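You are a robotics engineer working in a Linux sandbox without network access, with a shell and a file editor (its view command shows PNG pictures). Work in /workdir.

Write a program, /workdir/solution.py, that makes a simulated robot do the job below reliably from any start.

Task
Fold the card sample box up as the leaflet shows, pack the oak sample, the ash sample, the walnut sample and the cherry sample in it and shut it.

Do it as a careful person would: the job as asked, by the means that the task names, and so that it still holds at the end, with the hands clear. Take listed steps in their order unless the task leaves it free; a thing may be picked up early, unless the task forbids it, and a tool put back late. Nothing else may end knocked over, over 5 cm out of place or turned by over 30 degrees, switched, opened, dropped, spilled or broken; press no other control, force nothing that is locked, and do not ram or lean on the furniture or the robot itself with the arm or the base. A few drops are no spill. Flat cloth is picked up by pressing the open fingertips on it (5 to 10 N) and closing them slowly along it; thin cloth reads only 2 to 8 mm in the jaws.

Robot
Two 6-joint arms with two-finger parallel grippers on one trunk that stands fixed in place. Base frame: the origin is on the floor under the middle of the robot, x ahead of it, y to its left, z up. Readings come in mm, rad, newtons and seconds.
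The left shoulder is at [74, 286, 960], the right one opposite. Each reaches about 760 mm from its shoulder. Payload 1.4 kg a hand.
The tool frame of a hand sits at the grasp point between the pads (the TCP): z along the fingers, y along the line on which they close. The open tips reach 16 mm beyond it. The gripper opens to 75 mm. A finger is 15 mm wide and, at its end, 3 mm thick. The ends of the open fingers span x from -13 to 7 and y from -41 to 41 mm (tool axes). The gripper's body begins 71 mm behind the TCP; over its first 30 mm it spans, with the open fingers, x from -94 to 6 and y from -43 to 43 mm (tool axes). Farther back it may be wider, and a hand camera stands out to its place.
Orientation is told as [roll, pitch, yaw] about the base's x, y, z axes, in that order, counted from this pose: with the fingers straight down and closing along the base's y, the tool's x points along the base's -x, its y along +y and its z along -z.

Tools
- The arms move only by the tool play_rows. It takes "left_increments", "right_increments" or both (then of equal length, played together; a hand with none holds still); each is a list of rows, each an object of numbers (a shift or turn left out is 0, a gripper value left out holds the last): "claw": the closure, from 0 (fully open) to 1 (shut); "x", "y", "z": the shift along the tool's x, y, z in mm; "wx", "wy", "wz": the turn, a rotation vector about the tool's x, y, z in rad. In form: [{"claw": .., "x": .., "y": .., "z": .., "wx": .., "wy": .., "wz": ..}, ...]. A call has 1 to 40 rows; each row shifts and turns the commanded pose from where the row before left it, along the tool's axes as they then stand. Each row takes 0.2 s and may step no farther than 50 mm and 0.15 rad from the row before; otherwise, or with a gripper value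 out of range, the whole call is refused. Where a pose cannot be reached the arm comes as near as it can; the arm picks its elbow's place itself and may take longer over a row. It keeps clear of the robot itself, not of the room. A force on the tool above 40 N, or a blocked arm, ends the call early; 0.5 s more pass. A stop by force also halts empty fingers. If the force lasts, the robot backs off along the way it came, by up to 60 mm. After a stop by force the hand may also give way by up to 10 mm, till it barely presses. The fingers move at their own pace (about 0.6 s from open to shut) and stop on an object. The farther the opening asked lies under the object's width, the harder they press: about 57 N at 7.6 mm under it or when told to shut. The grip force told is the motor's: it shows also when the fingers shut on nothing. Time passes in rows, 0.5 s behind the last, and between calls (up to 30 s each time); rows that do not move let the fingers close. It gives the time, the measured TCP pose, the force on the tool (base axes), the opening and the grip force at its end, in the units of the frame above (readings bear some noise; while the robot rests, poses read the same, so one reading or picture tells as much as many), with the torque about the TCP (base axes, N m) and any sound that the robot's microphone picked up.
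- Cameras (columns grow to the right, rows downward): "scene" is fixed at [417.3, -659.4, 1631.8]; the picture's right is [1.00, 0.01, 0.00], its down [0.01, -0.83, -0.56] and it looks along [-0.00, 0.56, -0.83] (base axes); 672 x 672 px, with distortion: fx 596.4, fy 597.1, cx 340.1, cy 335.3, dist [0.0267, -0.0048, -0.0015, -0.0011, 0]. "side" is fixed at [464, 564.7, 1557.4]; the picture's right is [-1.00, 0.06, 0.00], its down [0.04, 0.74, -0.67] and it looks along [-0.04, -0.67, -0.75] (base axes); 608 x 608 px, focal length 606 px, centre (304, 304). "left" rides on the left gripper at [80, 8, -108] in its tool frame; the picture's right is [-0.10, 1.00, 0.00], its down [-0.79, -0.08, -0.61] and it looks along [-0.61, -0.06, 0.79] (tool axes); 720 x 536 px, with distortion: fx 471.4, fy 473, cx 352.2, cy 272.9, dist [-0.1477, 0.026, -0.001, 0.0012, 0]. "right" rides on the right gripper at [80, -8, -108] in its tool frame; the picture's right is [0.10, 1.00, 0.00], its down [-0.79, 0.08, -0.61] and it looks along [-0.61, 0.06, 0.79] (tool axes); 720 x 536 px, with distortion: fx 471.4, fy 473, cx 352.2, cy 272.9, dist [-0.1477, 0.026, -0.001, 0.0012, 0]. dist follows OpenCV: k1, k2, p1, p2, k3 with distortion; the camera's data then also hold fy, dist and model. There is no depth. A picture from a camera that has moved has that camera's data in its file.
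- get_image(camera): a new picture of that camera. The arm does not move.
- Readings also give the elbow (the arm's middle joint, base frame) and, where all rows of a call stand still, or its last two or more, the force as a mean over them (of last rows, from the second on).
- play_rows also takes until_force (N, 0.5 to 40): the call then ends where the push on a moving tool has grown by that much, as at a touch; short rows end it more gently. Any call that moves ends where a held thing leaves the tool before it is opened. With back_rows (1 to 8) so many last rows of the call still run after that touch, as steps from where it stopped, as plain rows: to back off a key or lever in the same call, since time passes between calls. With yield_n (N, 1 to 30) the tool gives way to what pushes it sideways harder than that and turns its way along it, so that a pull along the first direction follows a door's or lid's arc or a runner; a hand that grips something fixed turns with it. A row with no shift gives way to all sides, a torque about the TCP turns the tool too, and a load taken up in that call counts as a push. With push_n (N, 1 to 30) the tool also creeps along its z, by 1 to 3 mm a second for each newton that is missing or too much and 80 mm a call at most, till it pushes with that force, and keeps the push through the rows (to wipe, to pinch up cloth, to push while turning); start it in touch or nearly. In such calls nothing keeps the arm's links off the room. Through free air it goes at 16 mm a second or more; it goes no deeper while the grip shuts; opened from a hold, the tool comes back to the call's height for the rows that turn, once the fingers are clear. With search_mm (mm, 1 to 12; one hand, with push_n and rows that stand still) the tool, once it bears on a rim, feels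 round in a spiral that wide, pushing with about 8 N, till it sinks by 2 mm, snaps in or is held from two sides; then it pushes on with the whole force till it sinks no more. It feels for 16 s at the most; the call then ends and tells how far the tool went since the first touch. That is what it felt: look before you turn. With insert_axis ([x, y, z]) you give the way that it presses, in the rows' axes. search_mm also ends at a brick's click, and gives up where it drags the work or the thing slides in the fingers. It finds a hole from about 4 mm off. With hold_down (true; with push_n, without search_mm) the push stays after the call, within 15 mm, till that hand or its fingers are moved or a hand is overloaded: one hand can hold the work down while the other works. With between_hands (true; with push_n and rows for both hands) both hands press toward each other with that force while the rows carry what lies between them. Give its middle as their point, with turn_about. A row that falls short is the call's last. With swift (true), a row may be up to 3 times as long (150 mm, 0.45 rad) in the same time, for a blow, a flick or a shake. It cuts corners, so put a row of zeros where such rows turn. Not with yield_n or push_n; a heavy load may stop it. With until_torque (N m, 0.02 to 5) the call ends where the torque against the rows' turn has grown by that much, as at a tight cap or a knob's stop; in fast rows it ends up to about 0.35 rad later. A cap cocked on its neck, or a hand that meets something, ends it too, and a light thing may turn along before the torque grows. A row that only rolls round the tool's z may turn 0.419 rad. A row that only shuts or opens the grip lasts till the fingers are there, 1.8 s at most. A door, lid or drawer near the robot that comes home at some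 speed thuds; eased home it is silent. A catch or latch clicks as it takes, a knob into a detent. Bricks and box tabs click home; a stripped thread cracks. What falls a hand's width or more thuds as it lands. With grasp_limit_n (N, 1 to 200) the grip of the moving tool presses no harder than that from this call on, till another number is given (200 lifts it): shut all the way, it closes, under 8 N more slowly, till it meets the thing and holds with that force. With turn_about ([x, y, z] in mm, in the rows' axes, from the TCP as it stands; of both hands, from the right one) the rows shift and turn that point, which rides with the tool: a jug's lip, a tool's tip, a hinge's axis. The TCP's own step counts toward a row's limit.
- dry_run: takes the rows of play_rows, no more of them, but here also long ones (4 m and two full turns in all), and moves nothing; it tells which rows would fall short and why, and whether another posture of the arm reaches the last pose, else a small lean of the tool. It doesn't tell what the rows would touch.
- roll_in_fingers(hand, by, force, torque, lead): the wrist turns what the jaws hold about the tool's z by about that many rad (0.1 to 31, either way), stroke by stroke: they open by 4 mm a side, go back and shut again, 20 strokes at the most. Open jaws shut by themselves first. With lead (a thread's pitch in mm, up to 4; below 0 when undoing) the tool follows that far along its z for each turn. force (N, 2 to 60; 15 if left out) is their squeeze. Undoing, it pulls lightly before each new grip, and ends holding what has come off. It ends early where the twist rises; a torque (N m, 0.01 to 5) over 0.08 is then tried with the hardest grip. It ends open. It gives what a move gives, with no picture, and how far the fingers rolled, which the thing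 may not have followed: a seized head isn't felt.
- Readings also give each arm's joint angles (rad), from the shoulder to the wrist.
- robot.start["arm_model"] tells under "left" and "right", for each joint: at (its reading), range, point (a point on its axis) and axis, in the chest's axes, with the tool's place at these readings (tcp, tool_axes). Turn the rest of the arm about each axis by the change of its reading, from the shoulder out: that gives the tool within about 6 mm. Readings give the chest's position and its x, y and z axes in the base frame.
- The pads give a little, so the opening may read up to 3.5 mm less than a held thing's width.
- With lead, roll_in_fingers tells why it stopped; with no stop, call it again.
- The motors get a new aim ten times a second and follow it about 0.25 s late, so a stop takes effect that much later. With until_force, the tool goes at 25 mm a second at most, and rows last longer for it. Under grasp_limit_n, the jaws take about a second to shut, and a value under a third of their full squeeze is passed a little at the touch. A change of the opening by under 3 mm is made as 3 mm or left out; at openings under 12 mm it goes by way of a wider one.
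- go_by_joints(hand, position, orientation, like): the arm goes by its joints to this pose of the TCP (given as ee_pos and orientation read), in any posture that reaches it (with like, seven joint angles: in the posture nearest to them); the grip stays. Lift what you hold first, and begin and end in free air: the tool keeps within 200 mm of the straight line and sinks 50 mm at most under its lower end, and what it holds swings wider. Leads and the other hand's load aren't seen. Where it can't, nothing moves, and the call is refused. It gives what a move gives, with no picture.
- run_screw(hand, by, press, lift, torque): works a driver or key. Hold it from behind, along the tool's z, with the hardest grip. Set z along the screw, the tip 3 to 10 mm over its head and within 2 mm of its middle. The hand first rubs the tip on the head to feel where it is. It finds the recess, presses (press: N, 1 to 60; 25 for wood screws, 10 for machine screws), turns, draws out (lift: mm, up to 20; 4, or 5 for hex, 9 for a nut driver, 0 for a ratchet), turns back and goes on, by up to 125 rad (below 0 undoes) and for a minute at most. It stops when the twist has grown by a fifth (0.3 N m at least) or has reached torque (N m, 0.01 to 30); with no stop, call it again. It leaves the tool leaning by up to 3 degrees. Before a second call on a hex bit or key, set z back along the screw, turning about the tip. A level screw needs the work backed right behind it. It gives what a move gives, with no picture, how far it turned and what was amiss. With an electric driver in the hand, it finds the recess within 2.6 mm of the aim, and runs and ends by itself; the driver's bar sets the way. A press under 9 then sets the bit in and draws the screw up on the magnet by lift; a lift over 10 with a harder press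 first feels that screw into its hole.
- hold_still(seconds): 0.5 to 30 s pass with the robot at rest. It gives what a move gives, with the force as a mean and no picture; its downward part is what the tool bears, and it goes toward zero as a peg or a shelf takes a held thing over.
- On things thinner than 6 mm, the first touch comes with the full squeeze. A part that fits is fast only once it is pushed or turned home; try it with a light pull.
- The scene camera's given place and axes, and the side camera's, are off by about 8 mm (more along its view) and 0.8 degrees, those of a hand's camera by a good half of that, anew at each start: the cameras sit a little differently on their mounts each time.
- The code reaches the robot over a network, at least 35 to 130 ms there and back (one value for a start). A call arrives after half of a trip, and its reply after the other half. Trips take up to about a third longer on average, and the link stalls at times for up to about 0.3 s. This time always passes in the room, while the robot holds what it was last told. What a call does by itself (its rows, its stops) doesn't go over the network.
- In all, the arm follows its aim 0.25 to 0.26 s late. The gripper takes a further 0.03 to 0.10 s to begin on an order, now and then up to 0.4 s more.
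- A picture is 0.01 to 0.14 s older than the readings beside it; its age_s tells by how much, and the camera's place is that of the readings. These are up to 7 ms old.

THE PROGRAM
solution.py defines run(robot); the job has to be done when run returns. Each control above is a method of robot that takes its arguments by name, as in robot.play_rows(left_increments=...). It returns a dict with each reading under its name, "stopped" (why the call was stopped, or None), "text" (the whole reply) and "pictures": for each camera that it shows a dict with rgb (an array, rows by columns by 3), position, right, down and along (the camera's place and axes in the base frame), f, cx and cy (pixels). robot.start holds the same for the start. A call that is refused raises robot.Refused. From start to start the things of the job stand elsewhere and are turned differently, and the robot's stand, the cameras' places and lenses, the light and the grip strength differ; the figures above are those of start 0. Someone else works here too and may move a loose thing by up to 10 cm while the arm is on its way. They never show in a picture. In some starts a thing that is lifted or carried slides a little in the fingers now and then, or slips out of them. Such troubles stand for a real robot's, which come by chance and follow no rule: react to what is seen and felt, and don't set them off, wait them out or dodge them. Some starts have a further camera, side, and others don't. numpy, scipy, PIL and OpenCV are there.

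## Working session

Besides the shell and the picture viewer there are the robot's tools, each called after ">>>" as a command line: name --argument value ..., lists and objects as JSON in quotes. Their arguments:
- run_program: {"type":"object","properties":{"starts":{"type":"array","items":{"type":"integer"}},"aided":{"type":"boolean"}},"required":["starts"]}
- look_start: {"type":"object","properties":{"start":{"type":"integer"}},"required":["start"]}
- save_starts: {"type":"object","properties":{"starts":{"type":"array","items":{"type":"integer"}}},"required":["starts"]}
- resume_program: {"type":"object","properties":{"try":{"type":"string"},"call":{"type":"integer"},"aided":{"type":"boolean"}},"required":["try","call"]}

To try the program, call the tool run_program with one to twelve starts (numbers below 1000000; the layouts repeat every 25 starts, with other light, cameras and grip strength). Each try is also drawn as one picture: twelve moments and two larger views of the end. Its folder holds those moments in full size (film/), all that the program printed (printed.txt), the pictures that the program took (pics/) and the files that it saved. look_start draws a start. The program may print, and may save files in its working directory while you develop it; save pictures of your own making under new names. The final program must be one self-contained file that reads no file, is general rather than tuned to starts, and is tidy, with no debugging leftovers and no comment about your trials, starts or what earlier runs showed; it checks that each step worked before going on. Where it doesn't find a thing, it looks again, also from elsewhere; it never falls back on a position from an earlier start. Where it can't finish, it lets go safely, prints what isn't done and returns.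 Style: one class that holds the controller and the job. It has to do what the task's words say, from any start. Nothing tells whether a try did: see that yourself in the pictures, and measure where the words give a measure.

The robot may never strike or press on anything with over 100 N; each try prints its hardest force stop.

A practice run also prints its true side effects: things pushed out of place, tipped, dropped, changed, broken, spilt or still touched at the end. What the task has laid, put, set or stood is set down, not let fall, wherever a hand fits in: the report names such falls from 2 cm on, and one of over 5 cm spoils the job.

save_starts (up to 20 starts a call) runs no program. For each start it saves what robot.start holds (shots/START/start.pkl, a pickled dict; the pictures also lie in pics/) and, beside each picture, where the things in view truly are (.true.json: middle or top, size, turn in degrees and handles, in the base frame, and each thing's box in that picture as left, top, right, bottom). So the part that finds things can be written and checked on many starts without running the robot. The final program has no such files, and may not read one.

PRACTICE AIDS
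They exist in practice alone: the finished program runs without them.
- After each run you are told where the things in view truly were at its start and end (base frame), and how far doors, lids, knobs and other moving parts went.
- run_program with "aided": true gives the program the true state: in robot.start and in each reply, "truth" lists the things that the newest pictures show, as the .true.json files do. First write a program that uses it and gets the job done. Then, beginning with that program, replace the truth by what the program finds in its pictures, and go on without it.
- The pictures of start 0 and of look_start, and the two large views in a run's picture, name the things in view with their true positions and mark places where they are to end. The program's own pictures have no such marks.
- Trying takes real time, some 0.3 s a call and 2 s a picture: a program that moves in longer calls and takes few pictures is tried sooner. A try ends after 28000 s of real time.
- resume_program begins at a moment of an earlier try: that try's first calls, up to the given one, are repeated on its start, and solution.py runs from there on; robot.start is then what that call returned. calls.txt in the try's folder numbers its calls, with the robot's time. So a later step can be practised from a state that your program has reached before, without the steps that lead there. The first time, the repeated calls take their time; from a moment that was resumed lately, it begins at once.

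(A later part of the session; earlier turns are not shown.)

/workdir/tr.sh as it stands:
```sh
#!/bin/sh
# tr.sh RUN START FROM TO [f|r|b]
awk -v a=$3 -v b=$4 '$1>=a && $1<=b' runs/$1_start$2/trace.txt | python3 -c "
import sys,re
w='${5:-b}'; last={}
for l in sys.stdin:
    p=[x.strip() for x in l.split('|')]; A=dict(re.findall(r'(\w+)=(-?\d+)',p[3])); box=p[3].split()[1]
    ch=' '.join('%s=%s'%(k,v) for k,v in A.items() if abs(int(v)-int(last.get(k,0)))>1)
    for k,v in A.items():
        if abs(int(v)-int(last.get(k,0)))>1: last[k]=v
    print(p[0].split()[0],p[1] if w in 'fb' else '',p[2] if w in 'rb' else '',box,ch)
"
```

>>> run_program --starts '[1,3,8,12,19,23]' --aided true

```text
start 1: the program ran to its end; ended at 1236 s after 764 calls; force stops 0; side effects: none; picture: runs/061_start1/film.png
truly, at the start (base frame, mm): card sample box middle [467.0, 1.0, 741.0], turned -1.0 degrees; oak sample middle [578.0, -382.0, 748.0], turned 118.0 degrees; card sample box inside top [467.0, 3.0, 743.0], turned -1.0 degrees; ash sample middle [425.0, -283.0, 748.0], turned -22.0 degrees; walnut sample middle [309.0, 160.0, 748.0], turned -68.0 degrees; cherry sample middle [510.0, 429.0, 748.0], turned 1.0 degrees; card sample box left back ear middle [352.0, 102.0, 741.0], turned to 0.0 degrees (shut 90.0, open 0.0); card sample box left side middle [351.0, 2.0, 741.0], turned to 0.0 degrees (shut 90.0, open 0.0); card sample box left lid wing middle [363.0, 201.0, 741.0], turned to 0.0 degrees (shut 90.0, open 0.0); card sample box back wall middle [467.0, 102.0, 741.0], turned to -0.0 degrees (shut 90.0, open 0.0); card sample box left front ear middle [350.0, -101.0, 741.0], turned to -0.0 degrees (shut 90.0, open 0.0); card sample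 box lid middle [468.0, 197.0, 741.0], turned to 0.0 degrees (shut 90.0, open 0.0); card sample box wall top middle [465.0, -127.0, 741.0], turned to -0.0 degrees (shut 90.0, open 0.0); card sample box inner wall middle [465.0, -154.0, 741.0], turned to 0.0 degrees (shut 90.0, open 0.0); card sample box front wall middle [466.0, -100.0, 741.0], turned to -0.0 degrees (shut 90.0, open 0.0); card sample box lid flap middle [469.0, 288.0, 741.0], turned to 0.0 degrees (shut 90.0, open 0.0)
truly, at the end (base frame, mm): card sample box middle [390.0, -118.0, 742.0], turned 2.0 degrees; oak sample middle [578.0, -382.0, 748.0], turned 118.0 degrees; card sample box inside top [390.0, -116.0, 743.0], turned 2.0 degrees; ash sample middle [420.0, -389.0, 748.0], turned -14.0 degrees; walnut sample middle [404.0, 389.0, 748.0], turned 16.0 degrees; cherry sample middle [510.0, 429.0, 748.0], turned 1.0 degrees; card sample box inner wall middle [394.0, -214.0, 814.0], turned to 17.6 degrees (shut 90.0, open 0.0); card sample box wall top middle [394.0, -218.0, 787.0], turned to 21.8 degrees (shut 90.0, open 0.0); card sample box left front ear middle [326.0, -193.0, 771.0], turned to 90.5 degrees (shut 90.0, open 0.0); card sample box lid flap middle [378.0, 169.0, 741.0], turned to 0.0 degrees (shut 90.0, open 0.0); card sample box front wall middle [394.0, -206.0, 763.0], turned to 61.3 degrees (shut 90.0, open 0.0); card sample box left lid wing middle [277.0, 77.0, 742.0], turned to 0.0 degrees (shut 90.0, open 0.0); card sample box lid middle [382.0, 78.0, 742.0], turned to -0.0 degrees (shut 90.0, open 0.0); card sample box right front ear middle [461.0, -188.0, 771.0], turned to 90.0 degrees (shut 90.0, open 0.0); card sample box left side middle [294.0, -122.0, 765.0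], turned to 78.5 degrees (shut 90.0, open 0.0); card sample box right lid wing middle [487.0, 86.0, 742.0], turned to 0.0 degrees (shut 90.0, open 0.0)
truly, parts that move: card sample box left back ear turns from 90 (shut) to 0 (open) degrees: 0 at the start, -28.8 to 161.4 on the way, 90.7 at the end; card sample box left side turns from 90 (shut) to 0 (open) degrees: 0 at the start, 0 to 147.2 on the way, 78.5 at the end; card sample box left lid wing turns from 90 (shut) to 0 (open) degrees: 0 at the start, -0.3 to 0 on the way, 0 at the end; card sample box back wall turns from 90 (shut) to 0 (open) degrees: -0 at the start, -1.8 to -0 on the way, 0 at the end; card sample box left front ear turns from 90 (shut) to 0 (open) degrees: -0 at the start, -28.8 to 159.6 on the way, 90.5 at the end; card sample box lid turns from 90 (shut) to 0 (open) degrees: 0 at the start, 0 to 1.4 on the way, -0 at the end; card sample box wall top turns from 90 (shut) to 0 (open) degrees: -0 at the start, -0.5 to 45.2 on the way, 21.8 at the end; card sample box inner wall turns from 90 (shut) to 0 (open) degrees: 0 at the start, 0 to 40.9 on the way, 17.6 at the end
raising the front wall

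start 3: the program ran to its end; ended at 2220 s after 1396 calls; force stops 0; side effects: none; picture: runs/061_start3/film.png
truly, at the start (base frame, mm): card sample box middle [392.0, -55.0, 741.0], turned 15.0 degrees; oak sample middle [589.0, -384.0, 748.0], turned 150.0 degrees; card sample box inside top [392.0, -53.0, 743.0], turned 15.0 degrees; ash sample middle [473.0, -299.0, 748.0], turned 1.0 degrees; walnut sample middle [297.0, 332.0, 748.0], turned -18.0 degrees; cherry sample middle [521.0, 434.0, 748.0], turned 94.0 degrees; card sample box left side middle [281.0, -84.0, 741.0], turned to 0.0 degrees (shut 90.0, open 0.0); card sample box left front ear middle [307.0, -183.0, 741.0], turned to -0.0 degrees (shut 90.0, open 0.0); card sample box lid middle [343.0, 135.0, 741.0], turned to -0.0 degrees (shut 90.0, open 0.0); card sample box left lid wing middle [240.0, 111.0, 741.0], turned to 0.0 degrees (shut 90.0, open 0.0); card sample box front wall middle [418.0, -152.0, 741.0], turned to -0.0 degrees (shut 90.0, open 0.0); card sample box left back ear middle [255.0, 13.0, 741.0], turned to 0.0 degrees (shut 90.0, open 0.0); card sample box lid flap middle [320.0, 223.0, 741.0], turned to 0.0 degrees (shut 90.0, open 0.0); card sample box wall top middle [425.0, -179.0, 741.0], turned to -0.0 degrees (shut 90.0, open 0.0); card sample box back wall middle [367.0, 43.0, 741.0], turned to -0.0 degrees (shut 90.0, open 0.0); card sample box inner wall middle [432.0, -205.0, 741.0], turned to -0.0 degrees (shut 90.0, open 0.0)
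truly, at the end (base frame, mm): card sample box middle [389.0, -109.0, 741.0], turned 3.0 degrees; oak sample middle [428.0, -136.0, 751.0], turned -88.0 degrees; card sample box inside top [389.0, -108.0, 743.0], turned 3.0 degrees; ash sample middle [354.0, -140.0, 751.0], turned -87.0 degrees; walnut sample middle [349.0, -80.0, 751.0], turned -88.0 degrees; cherry sample middle [426.0, -79.0, 751.0], turned 92.0 degrees; card sample box wall top middle [393.0, -183.0, 790.0], turned to 89.7 degrees (shut 90.0, open 0.0); card sample box front wall middle [393.0, -186.0, 766.0], turned to 89.4 degrees (shut 90.0, open 0.0); card sample box inner wall middle [392.0, -179.0, 766.0], turned to 89.5 degrees (shut 90.0, open 0.0); card sample box lid flap middle [392.0, -174.0, 763.0], turned to 84.6 degrees (shut 90.0, open 0.0); card sample box lid middle [389.0, -102.0, 786.0], turned to 95.1 degrees (shut 90.0, open 0.0); card sample box left side middle [298.0, -113.0, 766.0], turned to 89.7 degrees (shut 90.0, open 0.0); card sample box left lid wing middle [303.0, -108.0, 768.0], turned to 92.7 degrees (shut 90.0, open 0.0); card sample box left back ear middle [322.0, -39.0, 766.0], turned to 89.5 degrees (shut 90.0, open 0.0); card sample box back wall middle [386.0, -32.0, 766.0], turned to 87.6 degrees (shut 90.0, open 0.0); card sample box right lid wing middle [476.0, -101.0, 768.0], turned to 89.1 degrees (shut 90.0, open 0.0)
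truly, parts that move: card sample box left side turns from 90 (shut) to 0 (open) degrees: 0 at the start, 0 to 149.1 on the way, 89.7 at the end; card sample box left front ear turns from 90 (shut) to 0 (open) degrees: -0 at the start, -36 to 164.7 on the way, 89.6 at the end; card sample box lid turns from 90 (shut) to 0 (open) degrees: -0 at the start, -0.2 to 95.1 on the way, 95.1 at the end; card sample box left lid wing turns from 90 (shut) to 0 (open) degrees: 0 at the start, 0 to 165.9 on the way, 92.7 at the end; card sample box front wall turns from 90 (shut) to 0 (open) degrees: -0 at the start, -0.1 to 91.6 on the way, 89.4 at the end; card sample box left back ear turns from 90 (shut) to 0 (open) degrees: 0 at the start, -36 to 155.2 on the way, 89.5 at the end; card sample box lid flap turns from 90 (shut) to 0 (open) degrees: 0 at the start, 0 to 115.2 on the way, 84.6 at the end; card sample box wall top turns from 90 (shut) to 0 (open) degrees: -0 at the start, -0.5 to 90.5 on the way, 89.7 at the end
shutting the box

start 8: the program ran to its end; ended at 1597 s after 1184 calls; force stops 0; side effects: sample box on the floor; picture: runs/061_start8/film.png
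truly, at the start (base frame, mm): card sample box middle [514.0, 74.0, 741.0], turned 151.0 degrees; oak sample middle [516.0, -287.0, 748.0], turned -34.0 degrees; card sample box inside top [513.0, 72.0, 743.0], turned 151.0 degrees; ash sample middle [433.0, -335.0, 748.0], turned -87.0 degrees; walnut sample middle [417.0, 335.0, 748.0], turned -153.0 degrees; cherry sample middle [633.0, 371.0, 748.0], turned 82.0 degrees; card sample box right side middle [413.0, 129.0, 741.0], turned to 0.0 degrees (shut 90.0, open 0.0); card sample box right front ear middle [462.0, 219.0, 741.0], turned to -0.0 degrees (shut 90.0, open 0.0); card sample box right back ear middle [365.0, 41.0, 741.0], turned to 0.0 degrees (shut 90.0, open 0.0); card sample box front wall middle [562.0, 162.0, 741.0], turned to -0.0 degrees (shut 90.0, open 0.0); card sample box wall top middle [576.0, 186.0, 741.0], turned to -0.0 degrees (shut 90.0, open 0.0); card sample box inner wall middle [588.0, 210.0, 741.0], turned to 0.0 degrees (shut 90.0, open 0.0); card sample box back wall middle [466.0, -15.0, 741.0], turned to -0.0 degrees (shut 90.0, open 0.0); card sample box right lid wing middle [326.0, -51.0, 741.0], turned to 0.0 degrees (shut 90.0, open 0.0); card sample box lid middle [420.0, -98.0, 741.0], turned to 0.0 degrees (shut 90.0, open 0.0); card sample box lid flap middle [376.0, -178.0, 741.0], turned to 0.0 degrees (shut 90.0, open 0.0)
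truly, at the end (base frame, mm): card sample box middle [260.0, 256.0, 2.0], turned -26.0 degrees; oak sample middle [516.0, -287.0, 748.0], turned -34.0 degrees; ash sample middle [433.0, -335.0, 748.0], turned -87.0 degrees; walnut sample middle [422.0, 388.0, 748.0], turned -167.0 degrees; cherry sample middle [633.0, 371.0, 748.0], turned 82.0 degrees
truly, parts that move: card sample box right side turns from 90 (shut) to 0 (open) degrees: 0 at the start, 0 to 148 on the way, 89.1 at the end; card sample box right front ear turns from 90 (shut) to 0 (open) degrees: -0 at the start, -31.2 to 160.4 on the way, 89.6 at the end; card sample box right back ear turns from 90 (shut) to 0 (open) degrees: 0 at the start, -31.2 to 165.8 on the way, 91.6 at the end; card sample box front wall turns from 90 (shut) to 0 (open) degrees: -0 at the start, -0.1 to 93.8 on the way, 89.4 at the end; card sample box wall top turns from 90 (shut) to 0 (open) degrees: -0 at the start, -0.6 to 86.1 on the way, 86.1 at the end; card sample box inner wall turns from 90 (shut) to 0 (open) degrees: 0 at the start, 0 to 122.9 on the way, 93 at the end; card sample box back wall turns from 90 (shut) to 0 (open) degrees: -0 at the start, -4.2 to 0.3 on the way, -0 at the end; card sample box right lid wing turns from 90 (shut) to 0 (open) degrees: 0 at the start, 0 to 0.1 on the way, 0 at the end
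sliding the box to its working place

start 12: the program ran to its end; ended at 1823 s after 1167 calls; force stops 0; side effects: none; picture: runs/061_start12/film.png
truly, at the start (base frame, mm): card sample box middle [445.0, -132.0, 741.0], turned 14.0 degrees; oak sample middle [467.0, -399.0, 748.0], turned -169.0 degrees; card sample box inside top [445.0, -130.0, 743.0], turned 14.0 degrees; ash sample middle [367.0, -400.0, 748.0], turned 130.0 degrees; walnut sample middle [411.0, 349.0, 748.0], turned 45.0 degrees; cherry sample middle [485.0, 234.0, 748.0], turned 20.0 degrees; card sample box left side middle [333.0, -160.0, 741.0], turned to 0.0 degrees (shut 90.0, open 0.0); card sample box left front ear middle [358.0, -259.0, 741.0], turned to -0.0 degrees (shut 90.0, open 0.0); card sample box front wall middle [470.0, -229.0, 741.0], turned to -0.0 degrees (shut 90.0, open 0.0); card sample box left lid wing middle [294.0, 36.0, 741.0], turned to 0.0 degrees (shut 90.0, open 0.0); card sample box left back ear middle [308.0, -63.0, 741.0], turned to 0.0 degrees (shut 90.0, open 0.0); card sample box wall top middle [477.0, -256.0, 741.0], turned to -0.0 degrees (shut 90.0, open 0.0); card sample box inner wall middle [483.0, -282.0, 741.0], turned to 0.0 degrees (shut 90.0, open 0.0); card sample box lid middle [397.0, 59.0, 741.0], turned to 0.0 degrees (shut 90.0, open 0.0); card sample box back wall middle [420.0, -34.0, 741.0], turned to -0.0 degrees (shut 90.0, open 0.0); card sample box lid flap middle [374.0, 147.0, 741.0], turned to 0.0 degrees (shut 90.0, open 0.0)
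truly, at the end (base frame, mm): card sample box middle [387.0, -114.0, 741.0], turned -1.0 degrees; oak sample middle [421.0, -140.0, 751.0], turned -88.0 degrees; card sample box inside top [387.0, -112.0, 743.0], turned -1.0 degrees; ash sample middle [351.0, -141.0, 751.0], turned 90.0 degrees; card sample box wall top middle [387.0, -188.0, 790.0], turned to 89.5 degrees (shut 90.0, open 0.0); card sample box front wall middle [387.0, -191.0, 766.0], turned to 89.4 degrees (shut 90.0, open 0.0); card sample box inner wall middle [387.0, -184.0, 766.0], turned to 89.7 degrees (shut 90.0, open 0.0); card sample box lid flap middle [387.0, -179.0, 764.0], turned to 85.0 degrees (shut 90.0, open 0.0); card sample box lid middle [387.0, -107.0, 787.0], turned to 94.7 degrees (shut 90.0, open 0.0); card sample box left side middle [296.0, -113.0, 766.0], turned to 89.7 degrees (shut 90.0, open 0.0); card sample box left lid wing middle [301.0, -109.0, 768.0], turned to 92.5 degrees (shut 90.0, open 0.0); card sample box left back ear middle [324.0, -40.0, 766.0], turned to 89.4 degrees (shut 90.0, open 0.0); card sample box right lid wing middle [474.0, -110.0, 768.0], turned to 92.2 degrees (shut 90.0, open 0.0); card sample box back wall middle [388.0, -37.0, 766.0], turned to 87.5 degrees (shut 90.0, open 0.0); card sample box right side middle [479.0, -115.0, 766.0], turned to 89.7 degrees (shut 90.0, open 0.0); card sample box right back ear middle [453.0, -41.0, 766.0], turned to 89.4 degrees (shut 90.0, open 0.0)
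truly, parts that move: card sample box left side turns from 90 (shut) to 0 (open) degrees: 0 at the start, 0 to 143.9 on the way, 89.7 at the end; card sample box left front ear turns from 90 (shut) to 0 (open) degrees: -0 at the start, -20.7 to 160 on the way, 89.6 at the end; card sample box front wall turns from 90 (shut) to 0 (open) degrees: -0 at the start, -0.1 to 97 on the way, 89.4 at the end; card sample box left lid wing turns from 90 (shut) to 0 (open) degrees: 0 at the start, 0 to 165.4 on the way, 92.5 at the end; card sample box left back ear turns from 90 (shut) to 0 (open) degrees: 0 at the start, -20.6 to 152.1 on the way, 89.4 at the end; card sample box wall top turns from 90 (shut) to 0 (open) degrees: -0 at the start, -0.4 to 90.6 on the way, 89.5 at the end; card sample box inner wall turns from 90 (shut) to 0 (open) degrees: 0 at the start, 0 to 123.7 on the way, 89.7 at the end; card sample box lid turns from 90 (shut) to 0 (open) degrees: 0 at the start, -0.4 to 95.1 on the way, 94.7 at the end
shutting the box

start 19: the program ran to its end; ended at 1741 s after 1072 calls; force stops 0; side effects: none; picture: runs/061_start19/film.png
truly, at the start (base frame, mm): card sample box middle [355.0, -59.0, 741.0], turned -26.0 degrees; oak sample middle [487.0, -287.0, 748.0], turned -78.0 degrees; card sample box inside top [355.0, -57.0, 743.0], turned -26.0 degrees; ash sample middle [403.0, -425.0, 748.0], turned 176.0 degrees; walnut sample middle [336.0, 339.0, 748.0], turned -70.0 degrees; cherry sample middle [584.0, 232.0, 748.0], turned 18.0 degrees; card sample box right front ear middle [412.0, -202.0, 741.0], turned to -0.0 degrees (shut 90.0, open 0.0); card sample box left back ear middle [296.0, 82.0, 741.0],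 turned to 0.0 degrees (shut 90.0, open 0.0); card sample box left lid wing middle [349.0, 166.0, 741.0], turned to 0.0 degrees (shut 90.0, open 0.0); card sample box front wall middle [310.0, -149.0, 741.0], turned to -0.0 degrees (shut 90.0, open 0.0); card sample box wall top middle [298.0, -174.0, 741.0], turned to -0.0 degrees (shut 90.0, open 0.0); card sample box inner wall middle [286.0, -198.0, 741.0], turned to 0.0 degrees (shut 90.0, open 0.0); card sample box right side middle [458.0, -110.0, 741.0], turned to 0.0 degrees (shut 90.0, open 0.0); card sample box back wall middle [400.0, 31.0, 741.0], turned to -0.0 degrees (shut 90.0, open 0.0); card sample box lid middle [442.0, 117.0, 741.0], turned to 0.0 degrees (shut 90.0, open 0.0); card sample box left side middle [251.0, -7.0, 741.0], turned to 0.0 degrees (shut 90.0, open 0.0)
truly, at the end (base frame, mm): card sample box middle [378.0, -109.0, 741.0], turned 0.0 degrees; oak sample middle [495.0, -373.0, 748.0], turned -100.0 degrees; card sample box inside top [378.0, -108.0, 743.0], turned 0.0 degrees; ash sample middle [403.0, -425.0, 748.0], turned 176.0 degrees; walnut sample middle [336.0, 339.0, 748.0], turned -70.0 degrees; cherry sample middle [584.0, 232.0, 748.0], turned 18.0 degrees; card sample box lid flap middle [378.0, 110.0, 869.0], turned to 60.6 degrees (shut 90.0, open 0.0); card sample box left lid wing middle [292.0, 55.0, 814.0], turned to 91.7 degrees (shut 90.0, open 0.0); card sample box lid middle [378.0, 65.0, 799.0], turned to 36.6 degrees (shut 90.0, open 0.0); card sample box wall top middle [378.0, -183.0, 790.0], turned to 84.2 degrees (shut 90.0, open 0.0); card sample box front wall middle [378.0, -186.0, 766.0], turned to 89.4 degrees (shut 90.0, open 0.0); card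 sample box inner wall middle [378.0, -179.0, 767.0], turned to 94.9 degrees (shut 90.0, open 0.0); card sample box left front ear middle [315.0, -183.0, 766.0], turned to 89.6 degrees (shut 90.0, open 0.0); card sample box right front ear middle [440.0, -183.0, 766.0], turned to 89.7 degrees (shut 90.0, open 0.0); card sample box right lid wing middle [464.0, 54.0, 814.0], turned to 94.4 degrees (shut 90.0, open 0.0); card sample box left side middle [286.0, -109.0, 766.0], turned to 88.9 degrees (shut 90.0, open 0.0)
truly, parts that move: card sample box right front ear turns from 90 (shut) to 0 (open) degrees: -0 at the start, -14.9 to 164.6 on the way, 89.7 at the end; card sample box left back ear turns from 90 (shut) to 0 (open) degrees: 0 at the start, -24 to 154.6 on the way, 81.2 at the end; card sample box left lid wing turns from 90 (shut) to 0 (open) degrees: 0 at the start, 0 to 164.1 on the way, 91.7 at the end; card sample box front wall turns from 90 (shut) to 0 (open) degrees: -0 at the start, -0.5 to 90.6 on the way, 89.4 at the end; card sample box wall top turns from 90 (shut) to 0 (open) degrees: -0 at the start, -0.1 to 86 on the way, 84.2 at the end; card sample box inner wall turns from 90 (shut) to 0 (open) degrees: 0 at the start, 0 to 127.7 on the way, 94.9 at the end; card sample box right side turns from 90 (shut) to 0 (open) degrees: 0 at the start, 0 to 141.8 on the way, 88.9 at the end; card sample box back wall turns from 90 (shut) to 0 (open) degrees: -0 at the start, -0.1 to 29.1 on the way, 8.5 at the end
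raising the back wall

start 23: the program ran to its end; ended at 1729 s after 1262 calls; force stops 0; side effects: sample box on the floor; picture: runs/061_start23/film.png
truly, at the start (base frame, mm): card sample box middle [461.0, -178.0, 741.0], turned -40.0 degrees; oak sample middle [621.0, -424.0, 748.0], turned 17.0 degrees; card sample box inside top [462.0, -177.0, 743.0], turned -40.0 degrees; ash sample middle [421.0, -472.0, 748.0], turned -24.0 degrees; walnut sample middle [353.0, 194.0, 748.0], turned -75.0 degrees; cherry sample middle [493.0, 341.0, 748.0], turned 152.0 degrees; card sample box left back ear middle [437.0, -27.0, 741.0], turned to 0.0 degrees (shut 90.0, open 0.0); card sample box left side middle [372.0, -103.0, 741.0], turned to 0.0 degrees (shut 90.0, open 0.0); card sample box left lid wing middle [508.0, 42.0, 741.0], turned to 0.0 degrees (shut 90.0, open 0.0); card sample box left front ear middle [306.0, -182.0, 741.0], turned to -0.0 degrees (shut 90.0, open 0.0); card sample box inner wall middle [361.0, -297.0, 741.0], turned to 0.0 degrees (shut 90.0, open 0.0); card sample box back wall middle [526.0, -101.0, 741.0], turned to -0.0 degrees (shut 90.0, open 0.0); card sample box wall top middle [378.0, -276.0, 741.0], turned to -0.0 degrees (shut 90.0, open 0.0); card sample box lid middle [587.0, -28.0, 741.0], turned to 0.0 degrees (shut 90.0, open 0.0); card sample box front wall middle [396.0, -255.0, 741.0], turned to -0.0 degrees (shut 90.0, open 0.0); card sample box right front ear middle [483.0, -331.0, 741.0], turned to -0.0 degrees (shut 90.0, open 0.0)
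truly, at the end (base frame, mm): card sample box middle [221.0, -378.0, 2.0], turned 136.0 degrees; oak sample middle [621.0, -424.0, 748.0], turned 17.0 degrees; ash sample middle [421.0, -472.0, 748.0], turned -24.0 degrees; walnut sample middle [405.0, 385.0, 748.0], turned -75.0 degrees; cherry sample middle [493.0, 341.0, 748.0], turned 152.0 degrees
truly, parts that move: card sample box left back ear turns from 90 (shut) to 0 (open) degrees: 0 at the start, -26.3 to 152.1 on the way, 79.2 at the end; card sample box left side turns from 90 (shut) to 0 (open) degrees: 0 at the start, 0 to 146.1 on the way, 89.2 at the end; card sample box left lid wing turns from 90 (shut) to 0 (open) degrees: 0 at the start, 0 to 0 on the way, 0 at the end; card sample box left front ear turns from 90 (shut) to 0 (open) degrees: -0 at the start, -26.4 to 158.2 on the way, 89.6 at the end; card sample box inner wall turns from 90 (shut) to 0 (open) degrees: 0 at the start, 0 to 123.8 on the way, 91.2 at the end; card sample box back wall turns from 90 (shut) to 0 (open) degrees: -0 at the start, -0.1 to 0.1 on the way, -0 at the end; card sample box wall top turns from 90 (shut) to 0 (open) degrees: -0 at the start, -0.5 to 88 on the way, 88 at the end; card sample box lid turns from 90 (shut) to 0 (open) degrees: 0 at the start, -0.1 to 0.1 on the way, 0 at the end
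sliding the box to its working place
```

```bash
cd /workdir; for s in 1 3 8 12 19 23; do echo "=== $s"; grep -E "^  P " runs/061_start$s/log.txt | cut -c1-150; done; for s in 8 23; do echo "=== $s"; grep -v "^  P " runs/061_start$s/log.txt | cut -c1-170 | awk '/raise_front/{f=1} f' | head -22; done
```

```text
=== 1
  P F far side from 0 6:51.1/14 12:50.8/14 18:50.6/12 25:50.1/9 8:34.5/0
  P G far side from 8 12:45.1/16 18:44.9/15 24:44.9/15 30:44.6/16 37:44.6/16 44:44.4/16 50:44.2/15
  P H near side from 0 6:44.9/9 13:44.6/16 20:44.6/15 27:44.6/16 34:44.4/14 40:44.4/13 45:44.2/13
  P E inner wall from 0 6:46.2/10 11:46.0/9 16:45.8/16 22:45.5/14 28:45.1/11 35:42.8/16 41:42.6/15
=== 3
  P H far side from 0 6:40.1/15 -0:24.4/0
  P E far side from -0 6:44.8/10 12:44.8/10 18:44.8/10 24:44.8/10 30:44.0/15 36:44.0/15 14:0.0/41
  P F near side from 0 5:46.9/14 12:46.7/13 18:46.6/12 24:46.2/11 30:46.0/10 35:43.7/15 40:43.7/15
  P G inner wall from 0 6:44.8/16 12:44.6/15 18:44.3/16 24:43.2/16 30:42.8/16 36:42.7/16 42:42.6/16
  P H far wing from 0 6:34.8/8 0:3.8/0
  P E far wing from 0 7:43.1/13 13:42.8/12 20:42.4/10 26:40.8/9 31:36.5/10 37:36.5/10 44:36.5/10
  P F near wing from 0 6:42.1/10 12:41.9/9 19:41.6/15 26:41.2/13 32:40.8/11 37:38.8/7 41:36.6/13
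  P G flap from 0 6:40.9/16 13:40.6/16 19:40.3/15 25:38.0/10 31:36.7/16 36:36.6/16 44:34.0/16
=== 8
  P E far side from 0 6:45.6/15 12:45.6/13 18:45.2/13 24:45.2/11 30:44.9/11 37:43.3/11 43:43.3/10
  P F near side from 0 6:51.9/15 13:51.5/14 19:51.1/12 26:50.7/10 32:49.5/11 10:35.1/0
  P G inner wall from 0 6:46.0/15 12:45.6/17 16:45.6/16 22:43.7/17 29:42.9/16 35:42.5/17 41:42.5/18
  P H far wing from 0 7:35.9/12 13:35.9/12 20:35.9/13 26:35.9/12 33:35.9/12 39:35.9/12 47:35.9/12
  P E near wing from 0 0:0.8/0
=== 12
  P E far side from 0 6:45.9/13 12:45.9/12 18:45.5/11 24:45.1/10 30:45.1/9 37:44.0/10 43:44.0/10
  P F near side from 0 6:51.8/13 13:51.4/11 19:51.1/10 26:50.7/15 33:50.3/12 39:49.6/10 41:43.7/14
  P G inner wall from 0 6:46.6/15 12:46.2/16 16:45.9/15 23:45.9/16 30:42.9/11 36:42.9/16 41:41.8/15
  P H far wing from 0 6:37.4/9 13:37.4/14 19:37.0/13 26:37.0/12 32:36.6/12 39:36.6/11 46:36.6/11
  P E near wing from 0 6:37.7/14 12:37.4/13 18:37.4/12 24:37.0/11 30:37.0/9 37:36.6/9 43:36.3/14
  P F flap from 0 6:40.7/10 12:40.3/10 18:40.3/8 24:40.0/13 29:39.2/10 34:36.6/12 40:36.6/12
=== 19
  P H far side from 0 6:43.4/14 12:43.4/14 19:43.0/14 25:43.0/14 32:43.0/13 13:16.4/0
  P E near side from 0 6:46.2/12 12:46.2/10 18:45.8/10 24:45.5/12 30:44.4/9 36:44.4/9 13:0.0/41
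  P F inner wall from 0 3:51.8/14 6:51.4/12 9:51.4/11 12:51.1/9 15:50.0/11 24:47.9/10 34:47.2/14
  P G inner wall from 12 17:46.5/16 24:46.5/15 29:46.2/16 34:45.8/16 40:45.1/16 48:42.0/15 54:41.6/16
  P H far wing from 0 7:39.5/15 13:39.5/14 21:39.2/12 28:38.8/10 34:38.5/9 40:36.8/14 47:36.4/13
  P E near wing from 0 5:36.4/11 11:36.4/10 17:35.7/15 24:35.7/15 30:35.3/12 36:35.3/12 42:35.3/13
  P F flap from 0 6:38.5/14 12:38.5/14 17:38.1/12 23:38.1/11 29:37.8/10 34:37.4/9 40:36.8/12
=== 23
  P H far side from 0 6:43.5/9 12:43.5/9 0:24.3/0
  P E far side from 0 6:46.8/15 12:46.5/15 18:46.2/13 24:45.6/9 4:22.2/0
  P F far side from 5 12:52.2/14 16:52.2/13 20:51.9/12 27:51.6/10 9:33.9/0
  P G near side from 0 6:47.1/16 12:46.8/17 19:46.5/16 24:44.7/15 31:43.5/18 37:43.5/17 43:43.5/17
  P H inner wall from 0 6:43.2/10 12:43.2/9 16:43.2/9 23:42.9/18 29:42.6/16 37:41.7/10 44:41.7/10
  P E far wing from 0 6:45.0/11 12:44.7/10 20:44.1/16 26:42.9/9 8:24.0/0
  P G far wing from 6 14:44.4/18 21:44.1/15 27:38.4/8 32:36.9/16 38:36.6/16 45:36.3/17 51:36.3/16
  P H near wing from 0 0:0.0/17
=== 8
620 raise_front> [3,0,-2] fw=53 wt=27 iw=18 ns=83
657 raise_front> [2,0,-2] iw=40
   STOP 678 stopped in row 1 (left hand): the held thing left the tool; the commanded pose is now the measured one [] clock: 1114.0/left_ee_pos: [334.6, 181.8, 791.4]/lef
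   STOP 679 stopped in row 8 (left hand): the held thing left the tool; the commanded pose is now the measured one [] clock: 1116.5/left_ee_pos: [333.9, 180.3, 791.2]/lef
   STOP 680 stopped in row 8 (left hand): the held thing left the tool; the commanded pose is now the measured one [] clock: 1119.2/left_ee_pos: [333.5, 178.6, 791.7]/lef
   STOP 681 stopped in row 9 (left hand): the held thing left the tool; the commanded pose is now the measured one [] clock: 1121.8/left_ee_pos: [333.1, 176.3, 791.7]/lef
   STOP 682 stopped in row 9 (left hand): the held thing left the tool; the commanded pose is now the measured one [] clock: 1124.4/left_ee_pos: [332.7, 174.5, 792.1]/lef
   STOP 683 stopped in row 11 (left hand): the held thing left the tool; the commanded pose is now the measured one [] clock: 1127.6/left_ee_pos: [331.8, 172.4, 791.3]/le
   STOP 684 stopped in row 9 (left hand): the held thing left the tool; the commanded pose is now the measured one [] clock: 1130.3/left_ee_pos: [331.3, 170.6, 791.5]/lef
   STOP 685 stopped in row 9 (left hand): the held thing left the tool; the commanded pose is now the measured one [] clock: 1132.9/left_ee_pos: [330.6, 168.2, 791.9]/lef
   SOUND 713 heard: click, click ['heard']
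724 lock_front> [-2,-13,-4] fw=89 wt=86 iw=93 fs=89 ffe=90 ns=89 nfe=90
745 pinch> [-1,-14,-4] Fw=19
787 fold_wing> [4,-17,-6] Fw=94
807 slide> [3,0,-1] 
   SOUND 814 heard: thud, thud ['heard']
   JUMP box [398,114,755] [260,256,2] call 814 pinch
822 pinch> [-136,142,157] 
Stopped while sliding the box to its working place: the left hand cannot pin the box
   back_off at call 822 slide
831 slide> [-136,142,157] 
Stopped while sliding the box to its working place: the left hand cannot pin the box
=== 23
677 raise_front> [7,3,1] fw=54 wt=22 iw=23
714 raise_front> [7,3,1] iw=39
   STOP 734 stopped in row 1 (right hand): the held thing left the tool; the commanded pose is now the measured one [] clock: 1238.8/left_ee_pos: [385.3, -79.5, 777.9]/le
   SOUND 755 heard: click, click ['heard']
766 lock_front> [7,5,1] fw=89 wt=88 iw=91 fs=89 ffe=90 ns=89 nfe=90
785 pinch> [7,5,2] Fw=8
   STOP 795 None [('left hand out of reach, approached as far as the arm can', "row 1 (row 1: the arm can't take that pose from this posture; short by 0.0 mm and 0.105 ra
Stopped while creasing the far wing: left hand out of reach, approached as far as the arm can
   back_off at call 795 pinch
805 pinch> [4,6,1] 
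825 pinch> [5,6,1] Fw=22
865 fold_wing> [10,10,3] Fw=95
885 slide> [4,3,2] 
   JUMP box [403,-111,742] [399,-111,768] call 891 pinch
   SOUND 892 heard: thud ['heard']
   JUMP box [399,-111,768] [221,-378,2] call 892 pinch
900 pinch> [-179,-263,133] 
Stopped while sliding the box to its working place: the right hand cannot pin the box
   back_off at call 900 slide
909 slide> [-179,-263,133] 
Stopped while sliding the box to its working place: the right hand cannot pin the box
   back_off at call 909 slide
```

```bash
cd /workdir; for s in 1 3 12 19; do echo "=== $s"; grep -v "^  P " runs/061_start$s/log.txt | cut -c1-150 | grep -v "^calib\|^edge\|^in box" | tr '\n' ';' | sed 's/fold_//g'; echo; done; grep -h calib runs/061_start*/log.txt | cut -c1-150
```

```text
=== 1
   STOP 86 stopped in row 9 (left hand): the held thing left the tool; the commanded pose is now the measured one [] clock: 156.8/left_ee_pos: [367.8,;Stopped while moving the walnut sample out of the way: the walnut sample is not in the jaws;   back_off at call 87 transfer;153 slide> [15,24,0] ;173 slide> [3,3,0] ;244 pinch> [4,3,0] fs=8;265 pinch> [6,3,0] fs=21;286 pinch> [6,4,0] ns=18;328 side> [5,1,-1] fs=81 ffe=-4 fbe=-4;367 side> [5,1,0] ns=82 nfe=-11 nbe=-11;399 ear> [5,1,0] fs=74 fbe=80;435 ear> [6,0,-1] ns=72 nbe=78;465 ear> [6,0,-1] nbe=91;499 ear> [5,-1,-1] ffe=83;532 ear> [5,-1,-1] nfe=83;552 pinch> [6,-1,0] iw=15;576 right_side> [5,-2,-1] fs=82;604 right_side> [6,-2,-1] ns=83;651 raise_front> [5,-2,-1] fw=61 wt=21 fs=65 ffe=90 ns=66 nfe=90;688 raise_front> [5,-2,-1] fs=73 ns=72;725 raise_front> [5,-3,-1] ;762 raise_front> [5,-3,-1] fs=78 ns=78;Not finished: gave up while raising the front wall (4 tries did not do it); this and the later steps are not done.;   back_off at call 762 raise_front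;calls 764 real 1547 s cpu 59 s;
=== 3
97 slide> [6,7,1] ;165 pinch> [8,6,1] ;   STOP 180 stopped in row 4 (right hand): the held thing left the tool; the commanded pose is now the measured one [] clock: 363.5/left_ee_pos: [326.;187 pinch> [7,5,1] fs=13;207 slide> [6,4,1] ;228 pinch> [5,4,1] ns=12;269 side> [5,4,0] fs=81 ffe=-2;310 side> [10,7,4] ns=79 nfe=-3 nbe=-3;344 side> [10,8,4] ns=86 nfe=-16 nbe=-16;378 ear> [10,8,4] fs=72 fbe=78;405 ear> [9,8,4] fs=67 fbe=89;446 ear> [9,8,4] ns=75 nbe=86;482 ear> [9,8,4] fs=70 ffe=89;517 ear> [9,9,4] ns=73 nfe=80;546 ear> [10,9,4] nfe=91;567 pinch> [12,10,5] iw=16;591 right_side> [12,11,4] fs=82;618 right_side> [12,11,4] ns=86;664 raise_front> [13,12,4] fw=52 wt=24 iw=40;   SOUND 704 heard: click, click ['heard'];715 lock_front> [13,13,4] fw=89 wt=90 iw=89 fs=89 ns=89;731 pinch> [15,14,4] ;751 slide> [11,4,3] ;772 pinch> [12,5,2] Fw=17;813 wing> [14,7,4] Fw=96;831 slide> [11,1,2] ;851 slide> [11,1,2] ;871 slide> [11,1,2] ;891 slide> [11,1,2] ;911 slide> [11,1,2] ;931 slide> [11,1,2] ;951 slide> [11,1,2] ;Stopped while creasing the near wing: 7 tries did not do it;   back_off at call 951 slide;960 slide> [11,1,2] ;980 slide> [7,1,1] ;999 pinch> [7,1,1] Nw=16;1041 wing> [5,2,0] Nw=94;1060 pinch> [5,4,0] flap=18 Fw=89;1094 flap> [5,4,0] flap=63;1128 break_back> [5,5,0] bw=18 flap=54;1165 raise_back> [5,5,0] bw=36;1196 transfer> [4,4,0] ;   STOP 1204 stopped in row 7 (right hand): the held thing left the tool; the commanded pose is now the measured one [] clock: 1948.5/left_ee_pos: [32;Stopped while packing the oak sample: the oak sample is not in the jaws;   back_off at call 1205 transfer;1221 transfer> [4,4,0] ;1240 transfer> [4,5,0] ;Stopped while packing the ash sample: the ash sample is not in the jaws;   back_off at call 1248 transfer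;1264 transfer> [4,5,0] ;1283 transfer> [4,5,0] ;1306 transfer> [4,5,0] ;1329 transfer> [4,5,0] ;1396 shut> [3,5,-1] bw=88 lid=95 flap=85 nbe=90;The box is folded, packed and shut.;calls 1396 real 2794 s cpu 73 s;
=== 12
99 slide> [8,-5,1] ;172 pinch> [8,-5,1] fs=17;192 slide> [2,0,0] ;213 pinch> [4,0,0] ns=15;252 side> [4,-1,0] fs=82 ffe=-3 fbe=-4;291 side> [6,-1,3] ns=80 nfe=-6 nbe=-6;322 ear> [6,-1,3] fs=72 fbe=77;352 ear> [6,-1,3] fs=69 fbe=89;388 ear> [6,0,3] ns=71 nbe=82;424 ear> [6,-1,2] fs=74 ffe=84;459 ear> [8,-1,2] nfe=84;480 pinch> [9,-1,3] iw=15 fs=73;504 right_side> [8,-2,1] fs=82;532 right_side> [8,-3,1] ns=81;579 raise_front> [8,-2,1] fw=55 wt=21 iw=20 fs=77 ns=76;618 raise_front> [8,-2,1] iw=46 fs=82 ns=81;   STOP 639 stopped in row 1 (right hand): the held thing left the tool; the commanded pose is now the measured one [] clock: 1041.3/left_ee_pos: [376;   SOUND 659 heard: click, click ['heard'];670 lock_front> [8,1,1] fw=89 wt=90 iw=89 fs=89 ffe=90 ns=89 nfe=90;691 pinch> [8,2,1] Fw=18;733 wing> [13,5,3] Fw=93;753 slide> [4,-2,0] ;774 pinch> [4,-2,0] Nw=17;817 wing> [0,1,-1] Nw=64;854 wing> [1,2,-1] Nw=93;875 pinch> [1,2,-1] flap=15;908 flap> [1,2,-1] flap=65;943 break_back> [3,2,-3] bw=16 flap=56;983 raise_back> [3,2,-3] bw=36;1008 transfer> [3,2,-3] ;Stopped while packing the ash sample: the ash sample is not in the jaws;   back_off at call 1017 transfer;1033 transfer> [3,1,-3] ;1056 transfer> [3,1,-3] ;1079 transfer> [3,1,-3] ;1102 transfer> [3,1,-3] ;1167 shut> [2,0,-3] bw=88 lid=95 flap=85 nbe=89;The box is folded, packed and shut.;calls 1167 real 2407 s cpu 61 s;
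=== 19
103 slide> [-10,10,-4] ;173 pinch> [-8,8,-4] fs=13;192 slide> [2,2,0] ;   STOP 207 stopped in row 4 (right hand): the held thing left the tool; the commanded pose is now the measured one [] clock: 397.6/left_ee_pos: [329.;214 pinch> [0,2,0] ns=13;256 side> [2,-1,-1] fs=82;298 side> [4,-2,-1] ns=82 nfe=-8 nbe=-8;333 ear> [5,-1,0] fs=72 fbe=83;368 ear> [6,1,0] ns=72 nbe=81;403 ear> [6,1,-1] fs=75 ffe=92 fbe=77;437 ear> [7,1,-1] nfe=81;458 pinch> [10,3,0] iw=12 fs=72;479 pinch> [14,2,1] iw=23;503 right_side> [14,1,1] fs=82;523 slide> [-6,-5,0] ;   STOP 528 None [('right hand out of reach, approached as far as the arm can', "row 3 (row 3: the arm would meet the robot's body; short by 14.0 mm a;Stopped while setting the near side upright: right hand out of reach, approached as far as the arm can;   back_off at call 528 right_side;   JUMP box [383,-120,741] [365,-97,742] call 530 right_side;539 right_side> [-25,18,1] ;562 slide> [1,5,0] ;590 right_side> [1,5,0] ns=82;636 raise_front> [0,5,0] fw=49 wt=4 iw=59;   STOP 657 stopped in row 1 (right hand): the held thing left the tool; the commanded pose is now the measured one [] clock: 1098.2/left_ee_pos: [375;   STOP 658 stopped in row 10 (right hand): the held thing left the tool; the commanded pose is now the measured one [] clock: 1101.1/left_ee_pos: [37;   SOUND 681 heard: click, click ['heard'];692 lock_front> [0,8,0] fw=89 wt=86 iw=93 fs=89 ns=89 nfe=90;713 pinch> [1,9,0] Fw=19;756 wing> [4,11,1] Fw=95;777 pinch> [3,12,1] Nw=16;819 wing> [-4,16,-1] Nw=92;840 pinch> [-4,17,-1] flap=15;874 flap> [-4,17,-1] flap=64;910 break_back> [-1,19,-3] bw=8 lid=16 flap=51 fbe=82;950 raise_back> [-1,19,-3] lid=24 flap=56;990 raise_back> [-1,19,-3] lid=30;1028 raise_back> [-1,20,-3] lid=34;   STOP 1059 None [('left hand out of reach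, approached as far as the arm can', 'row 2 (row 2: the arm would meet the other arm; short by 8.0 mm and 0;Stopped while raising the back wall: left hand out of reach, approached as far as the arm can;   back_off at call 1059 raise_back;1070 raise_back> [-12,6,-3] lid=37;Not finished: gave up while raising the back wall (4 tries did not do it); this and the later steps are not done.;   back_off at call 1070 raise_back;calls 1072 real 2277 s cpu 55 s;
calib place err [0.5 1.  0.1] | l n6 res [0.5 0.4 0.2] cam [-2.4 -0.2  0.3] | r n5 res [0.8 0.4 0.9] cam [-0.7 -1.9  2.5]
calib place err [0.8 0.2 0.2] | l n15 res [0.4 0.4 0.4] cam [-2.6 -0.1  0.4] | r n14 res [0.8 0.3 0.6] cam [-0.4 -1.8  2.4]
calib place err [0.9 0.2 0. ] | l n6 res [0.1 0.2 0.1] cam [ 0.  -6.1 -3.2] | r n5 res [0.2 0.4 0.6] cam [-5.5 -3.5 -7.4]
calib place err [ 0.6 -0.3  0.3] | l n15 res [0.4 0.2 0.3] cam [ 0.1 -5.9 -3.2] | r n14 res [0.5 0.4 0.5] cam [-5.7 -4.  -7. ]
calib place err [-0.3  0.3  0.3] | l n6 res [0.5 0.4 0.4] cam [-1.7  0.2  9.7] | r n6 res [1.  0.4 0.5] cam [ 1.1 -1.2 -0.8]
calib place err [0.5 0.2 0.1] | l n15 res [0.7 0.5 0.6] cam [-2.2 -0.2 11.2] | r n15 res [0.4 0.3 0.4] cam [ 1.1 -1.3 -0.5]
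calib place err [ 1.2 -1.5 -0.4] | l n4 res [2.6 0.4 0.2] cam [  8.7 -14.4  -1.4] | r n13 res [0.3 0.4 0.5] cam [-3.9  4.4 -4.6]
calib place err [-0.6 -1.  -0.3] | l n13 res [1.9 1.4 0.7] cam [ 4.  -4.8 -7.4] | r n22 res [0.5 0.4 0.4] cam [-4.   4.  -4.2]
calib place err [ 2.3  0.5 -0.2] | l n4 res [0.1 0.7 0.2] cam [-0.7  1.6 -6.7] | r n6 res [0.4 0.3 0.4] cam [-0.5  0.5  6.9]
calib place err [ 1.7 -0.3 -0. ] | l n13 res [0.6 0.8 0.4] cam [-0.8  1.7 -6.4] | r n15 res [0.4 0.4 0.4] cam [-0.5  0.6  7.2]
calib place err [  0.3   1.5 360.6] | l n5 res [0.4 0.2 0.6] cam [ 0.9 -4.5 -2.3] | r n4 res [0.3 0.3 0.4] cam [-1.4 -1.7  0.2]
calib place err [  0.1   1.5 360.1] | l n14 res [0.2 0.6 0.6] cam [ 0.5 -4.1 -2.1] | r n13 res [0.4 0.7 0.4] cam [-1.8 -0.3  0.9]
```

```bash
cd /workdir; cat v/edges.json; echo; grep -h "STOP.*reach" runs/061_start*/log.txt | cut -c1-420; ./tr.sh 061 23 789 798 r | cut -c1-120;  ./tr.sh 061 19 524 532 b | sed 's/ w\[[-0-9,]*\]//g' | cut -c1-150
```

```text
[267, 257, 291, 259, 271, 315, 225, 201, 299, 267, 313, 219, 255, 309, 271, 261, 263, 259, 263, 215, 311, 263, 211, 319, 269]
   STOP 528 None [('right hand out of reach, approached as far as the arm can', "row 3 (row 3: the arm would meet the robot's body; short by 14.0 mm and 0.0 rad)")] clock: 909.9/left_ee_pos: [388.9, -64.6, 754.7]/left_orientation: [-0.386, -0.119, -0.03]/left_ft_force: [-1.7, 3.0, 16.6]/left_moment: [-0.17, -0.06, 0.03]/left_finger_gap: 0.0/left_grasp_force: 41.0
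   STOP 1059 None [('left hand out of reach, approached as far as the arm can', 'row 2 (row 2: the arm would meet the other arm; short by 8.0 mm and 0.0 rad)')] clock: 1723.4/left_ee_pos: [389.8, -118.1, 890.2]/left_orientation: [-0.577, 0.017, -0.009]/left_ft_force: [-3.1, 3.3, 0.1]/left_moment: [0.03, 0.06, -0.08]/left_finger_gap: 0.0/left_grasp_force: 41.0
   STOP 795 None [('left hand out of reach, approached as far as the arm can', "row 1 (row 1: the arm can't take that pose from this posture; short by 0.0 mm and 0.105 rad)")] clock: 1336.5/left_ee_pos: [492.6, 95.2, 765.9]/left_orientation: [0.164, -0.04, -1.478]/left_ft_force: [1.2, -0.1, 1.3]/left_moment: [0.07, 0.06, 0.02]/left_finger_gap: 54.9/left_grasp_force: 0.0/lef
789  p[82,211,11] e[-4,9,-1] F[0,-2,-3] w[0,-1,0] g55/0 [0,0,-1] fw=89 wt=88 iw=91 fbe=83 Fw=3 nfe=90
790  p[82,211,11] e[-1,3,-1] F[0,-3,-2] w[0,-2,0] g55/0 [-1,-1,-2] 
791  p[109,211,1] e[0,4,5] F[1,-1,-12] w[0,0,-8] g55/0 [-1,-1,-2] 
792  p[92,211,2] e[0,5,2] F[2,-2,-28] w[0,0,-25] g55/0 [-1,-1,-2] 
793  p[90,211,2] e[9,4,1] F[2,-3,-24] w[0,0,-25] g35/4 [-1,-2,-2] 
794  p[82,211,3] e[-5,3,0] F[3,-2,-23] w[0,0,-25] g10/4 [-1,-2,-2] 
795  p[82,211,93] e[-9,7,-95] F[-16,0,72] w[0,0,0] g55/0 [0,-1,-2] Fw=6
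796  p[101,212,106] e[-38,24,-85] F[-16,-3,63] w[0,0,0] g69/0 [-3,1,-1] nbe=79
797  p[101,212,106] e[-37,25,-86] F[-16,-3,64] w[0,0,0] g69/0 [-3,1,-1] 
798  p[70,232,28] e[0,0,0] F[0,0,1] w[0,0,0] g69/0 [-3,1,-1] 
524 p[-39,-171,180] e[1,1,-12] F[-4,0,19] g0/0 p[4,42,83] e[6,2,-8] F[-1,-3,-5] g0/41 [0,0,0] iw=23 fs=82 ffe=92 fbe=76 ns=70 nfe=81 nbe=81
525 p[-39,-171,180] e[1,1,-12] F[-4,0,19] g0/0 p[4,42,11] e[7,1,-5] F[-1,-3,-5] g0/41 [0,0,0] 
526 p[-39,-171,180] e[1,1,-12] F[-4,0,19] g0/0 p[4,42,3] e[7,2,2] F[-1,-3,-20] g0/41 [0,0,0] 
527 p[-150,-45,56] e[7,2,-13] F[-2,-5,14] g0/0 p[11,44,5] e[-1,0,0] F[-1,-3,-19] g0/41 [0,0,0] 
528 p[-150,-45,1] e[7,2,1] F[-1,0,-4] g0/0 p[11,44,5] e[-1,0,0] F[-1,-3,-19] g0/41 [0,0,0] 
529 p[-146,-47,102] e[-3,1,-3] F[0,-3,11] g0/0 p[10,46,2] e[0,0,0] F[0,0,0] g0/42 [0,0,0] 
530 p[-146,-47,102] e[-3,1,-4] F[0,-3,11] g0/0 p[5,66,97] e[-27,34,-64] F[3,-1,16] g0/41 [-17,23,0] 
531 p[-146,-47,102] e[-3,1,-4] F[0,-3,11] g0/0 p[5,66,97] e[-27,33,-65] F[3,-1,15] g0/40 [-17,23,0] 
532 p[-146,-47,102] e[-3,1,-4] F[0,-3,11] g0/0 p[-21,96,36] e[0,0,0] F[0,0,0] g0/41 [-17,23,0] 
```

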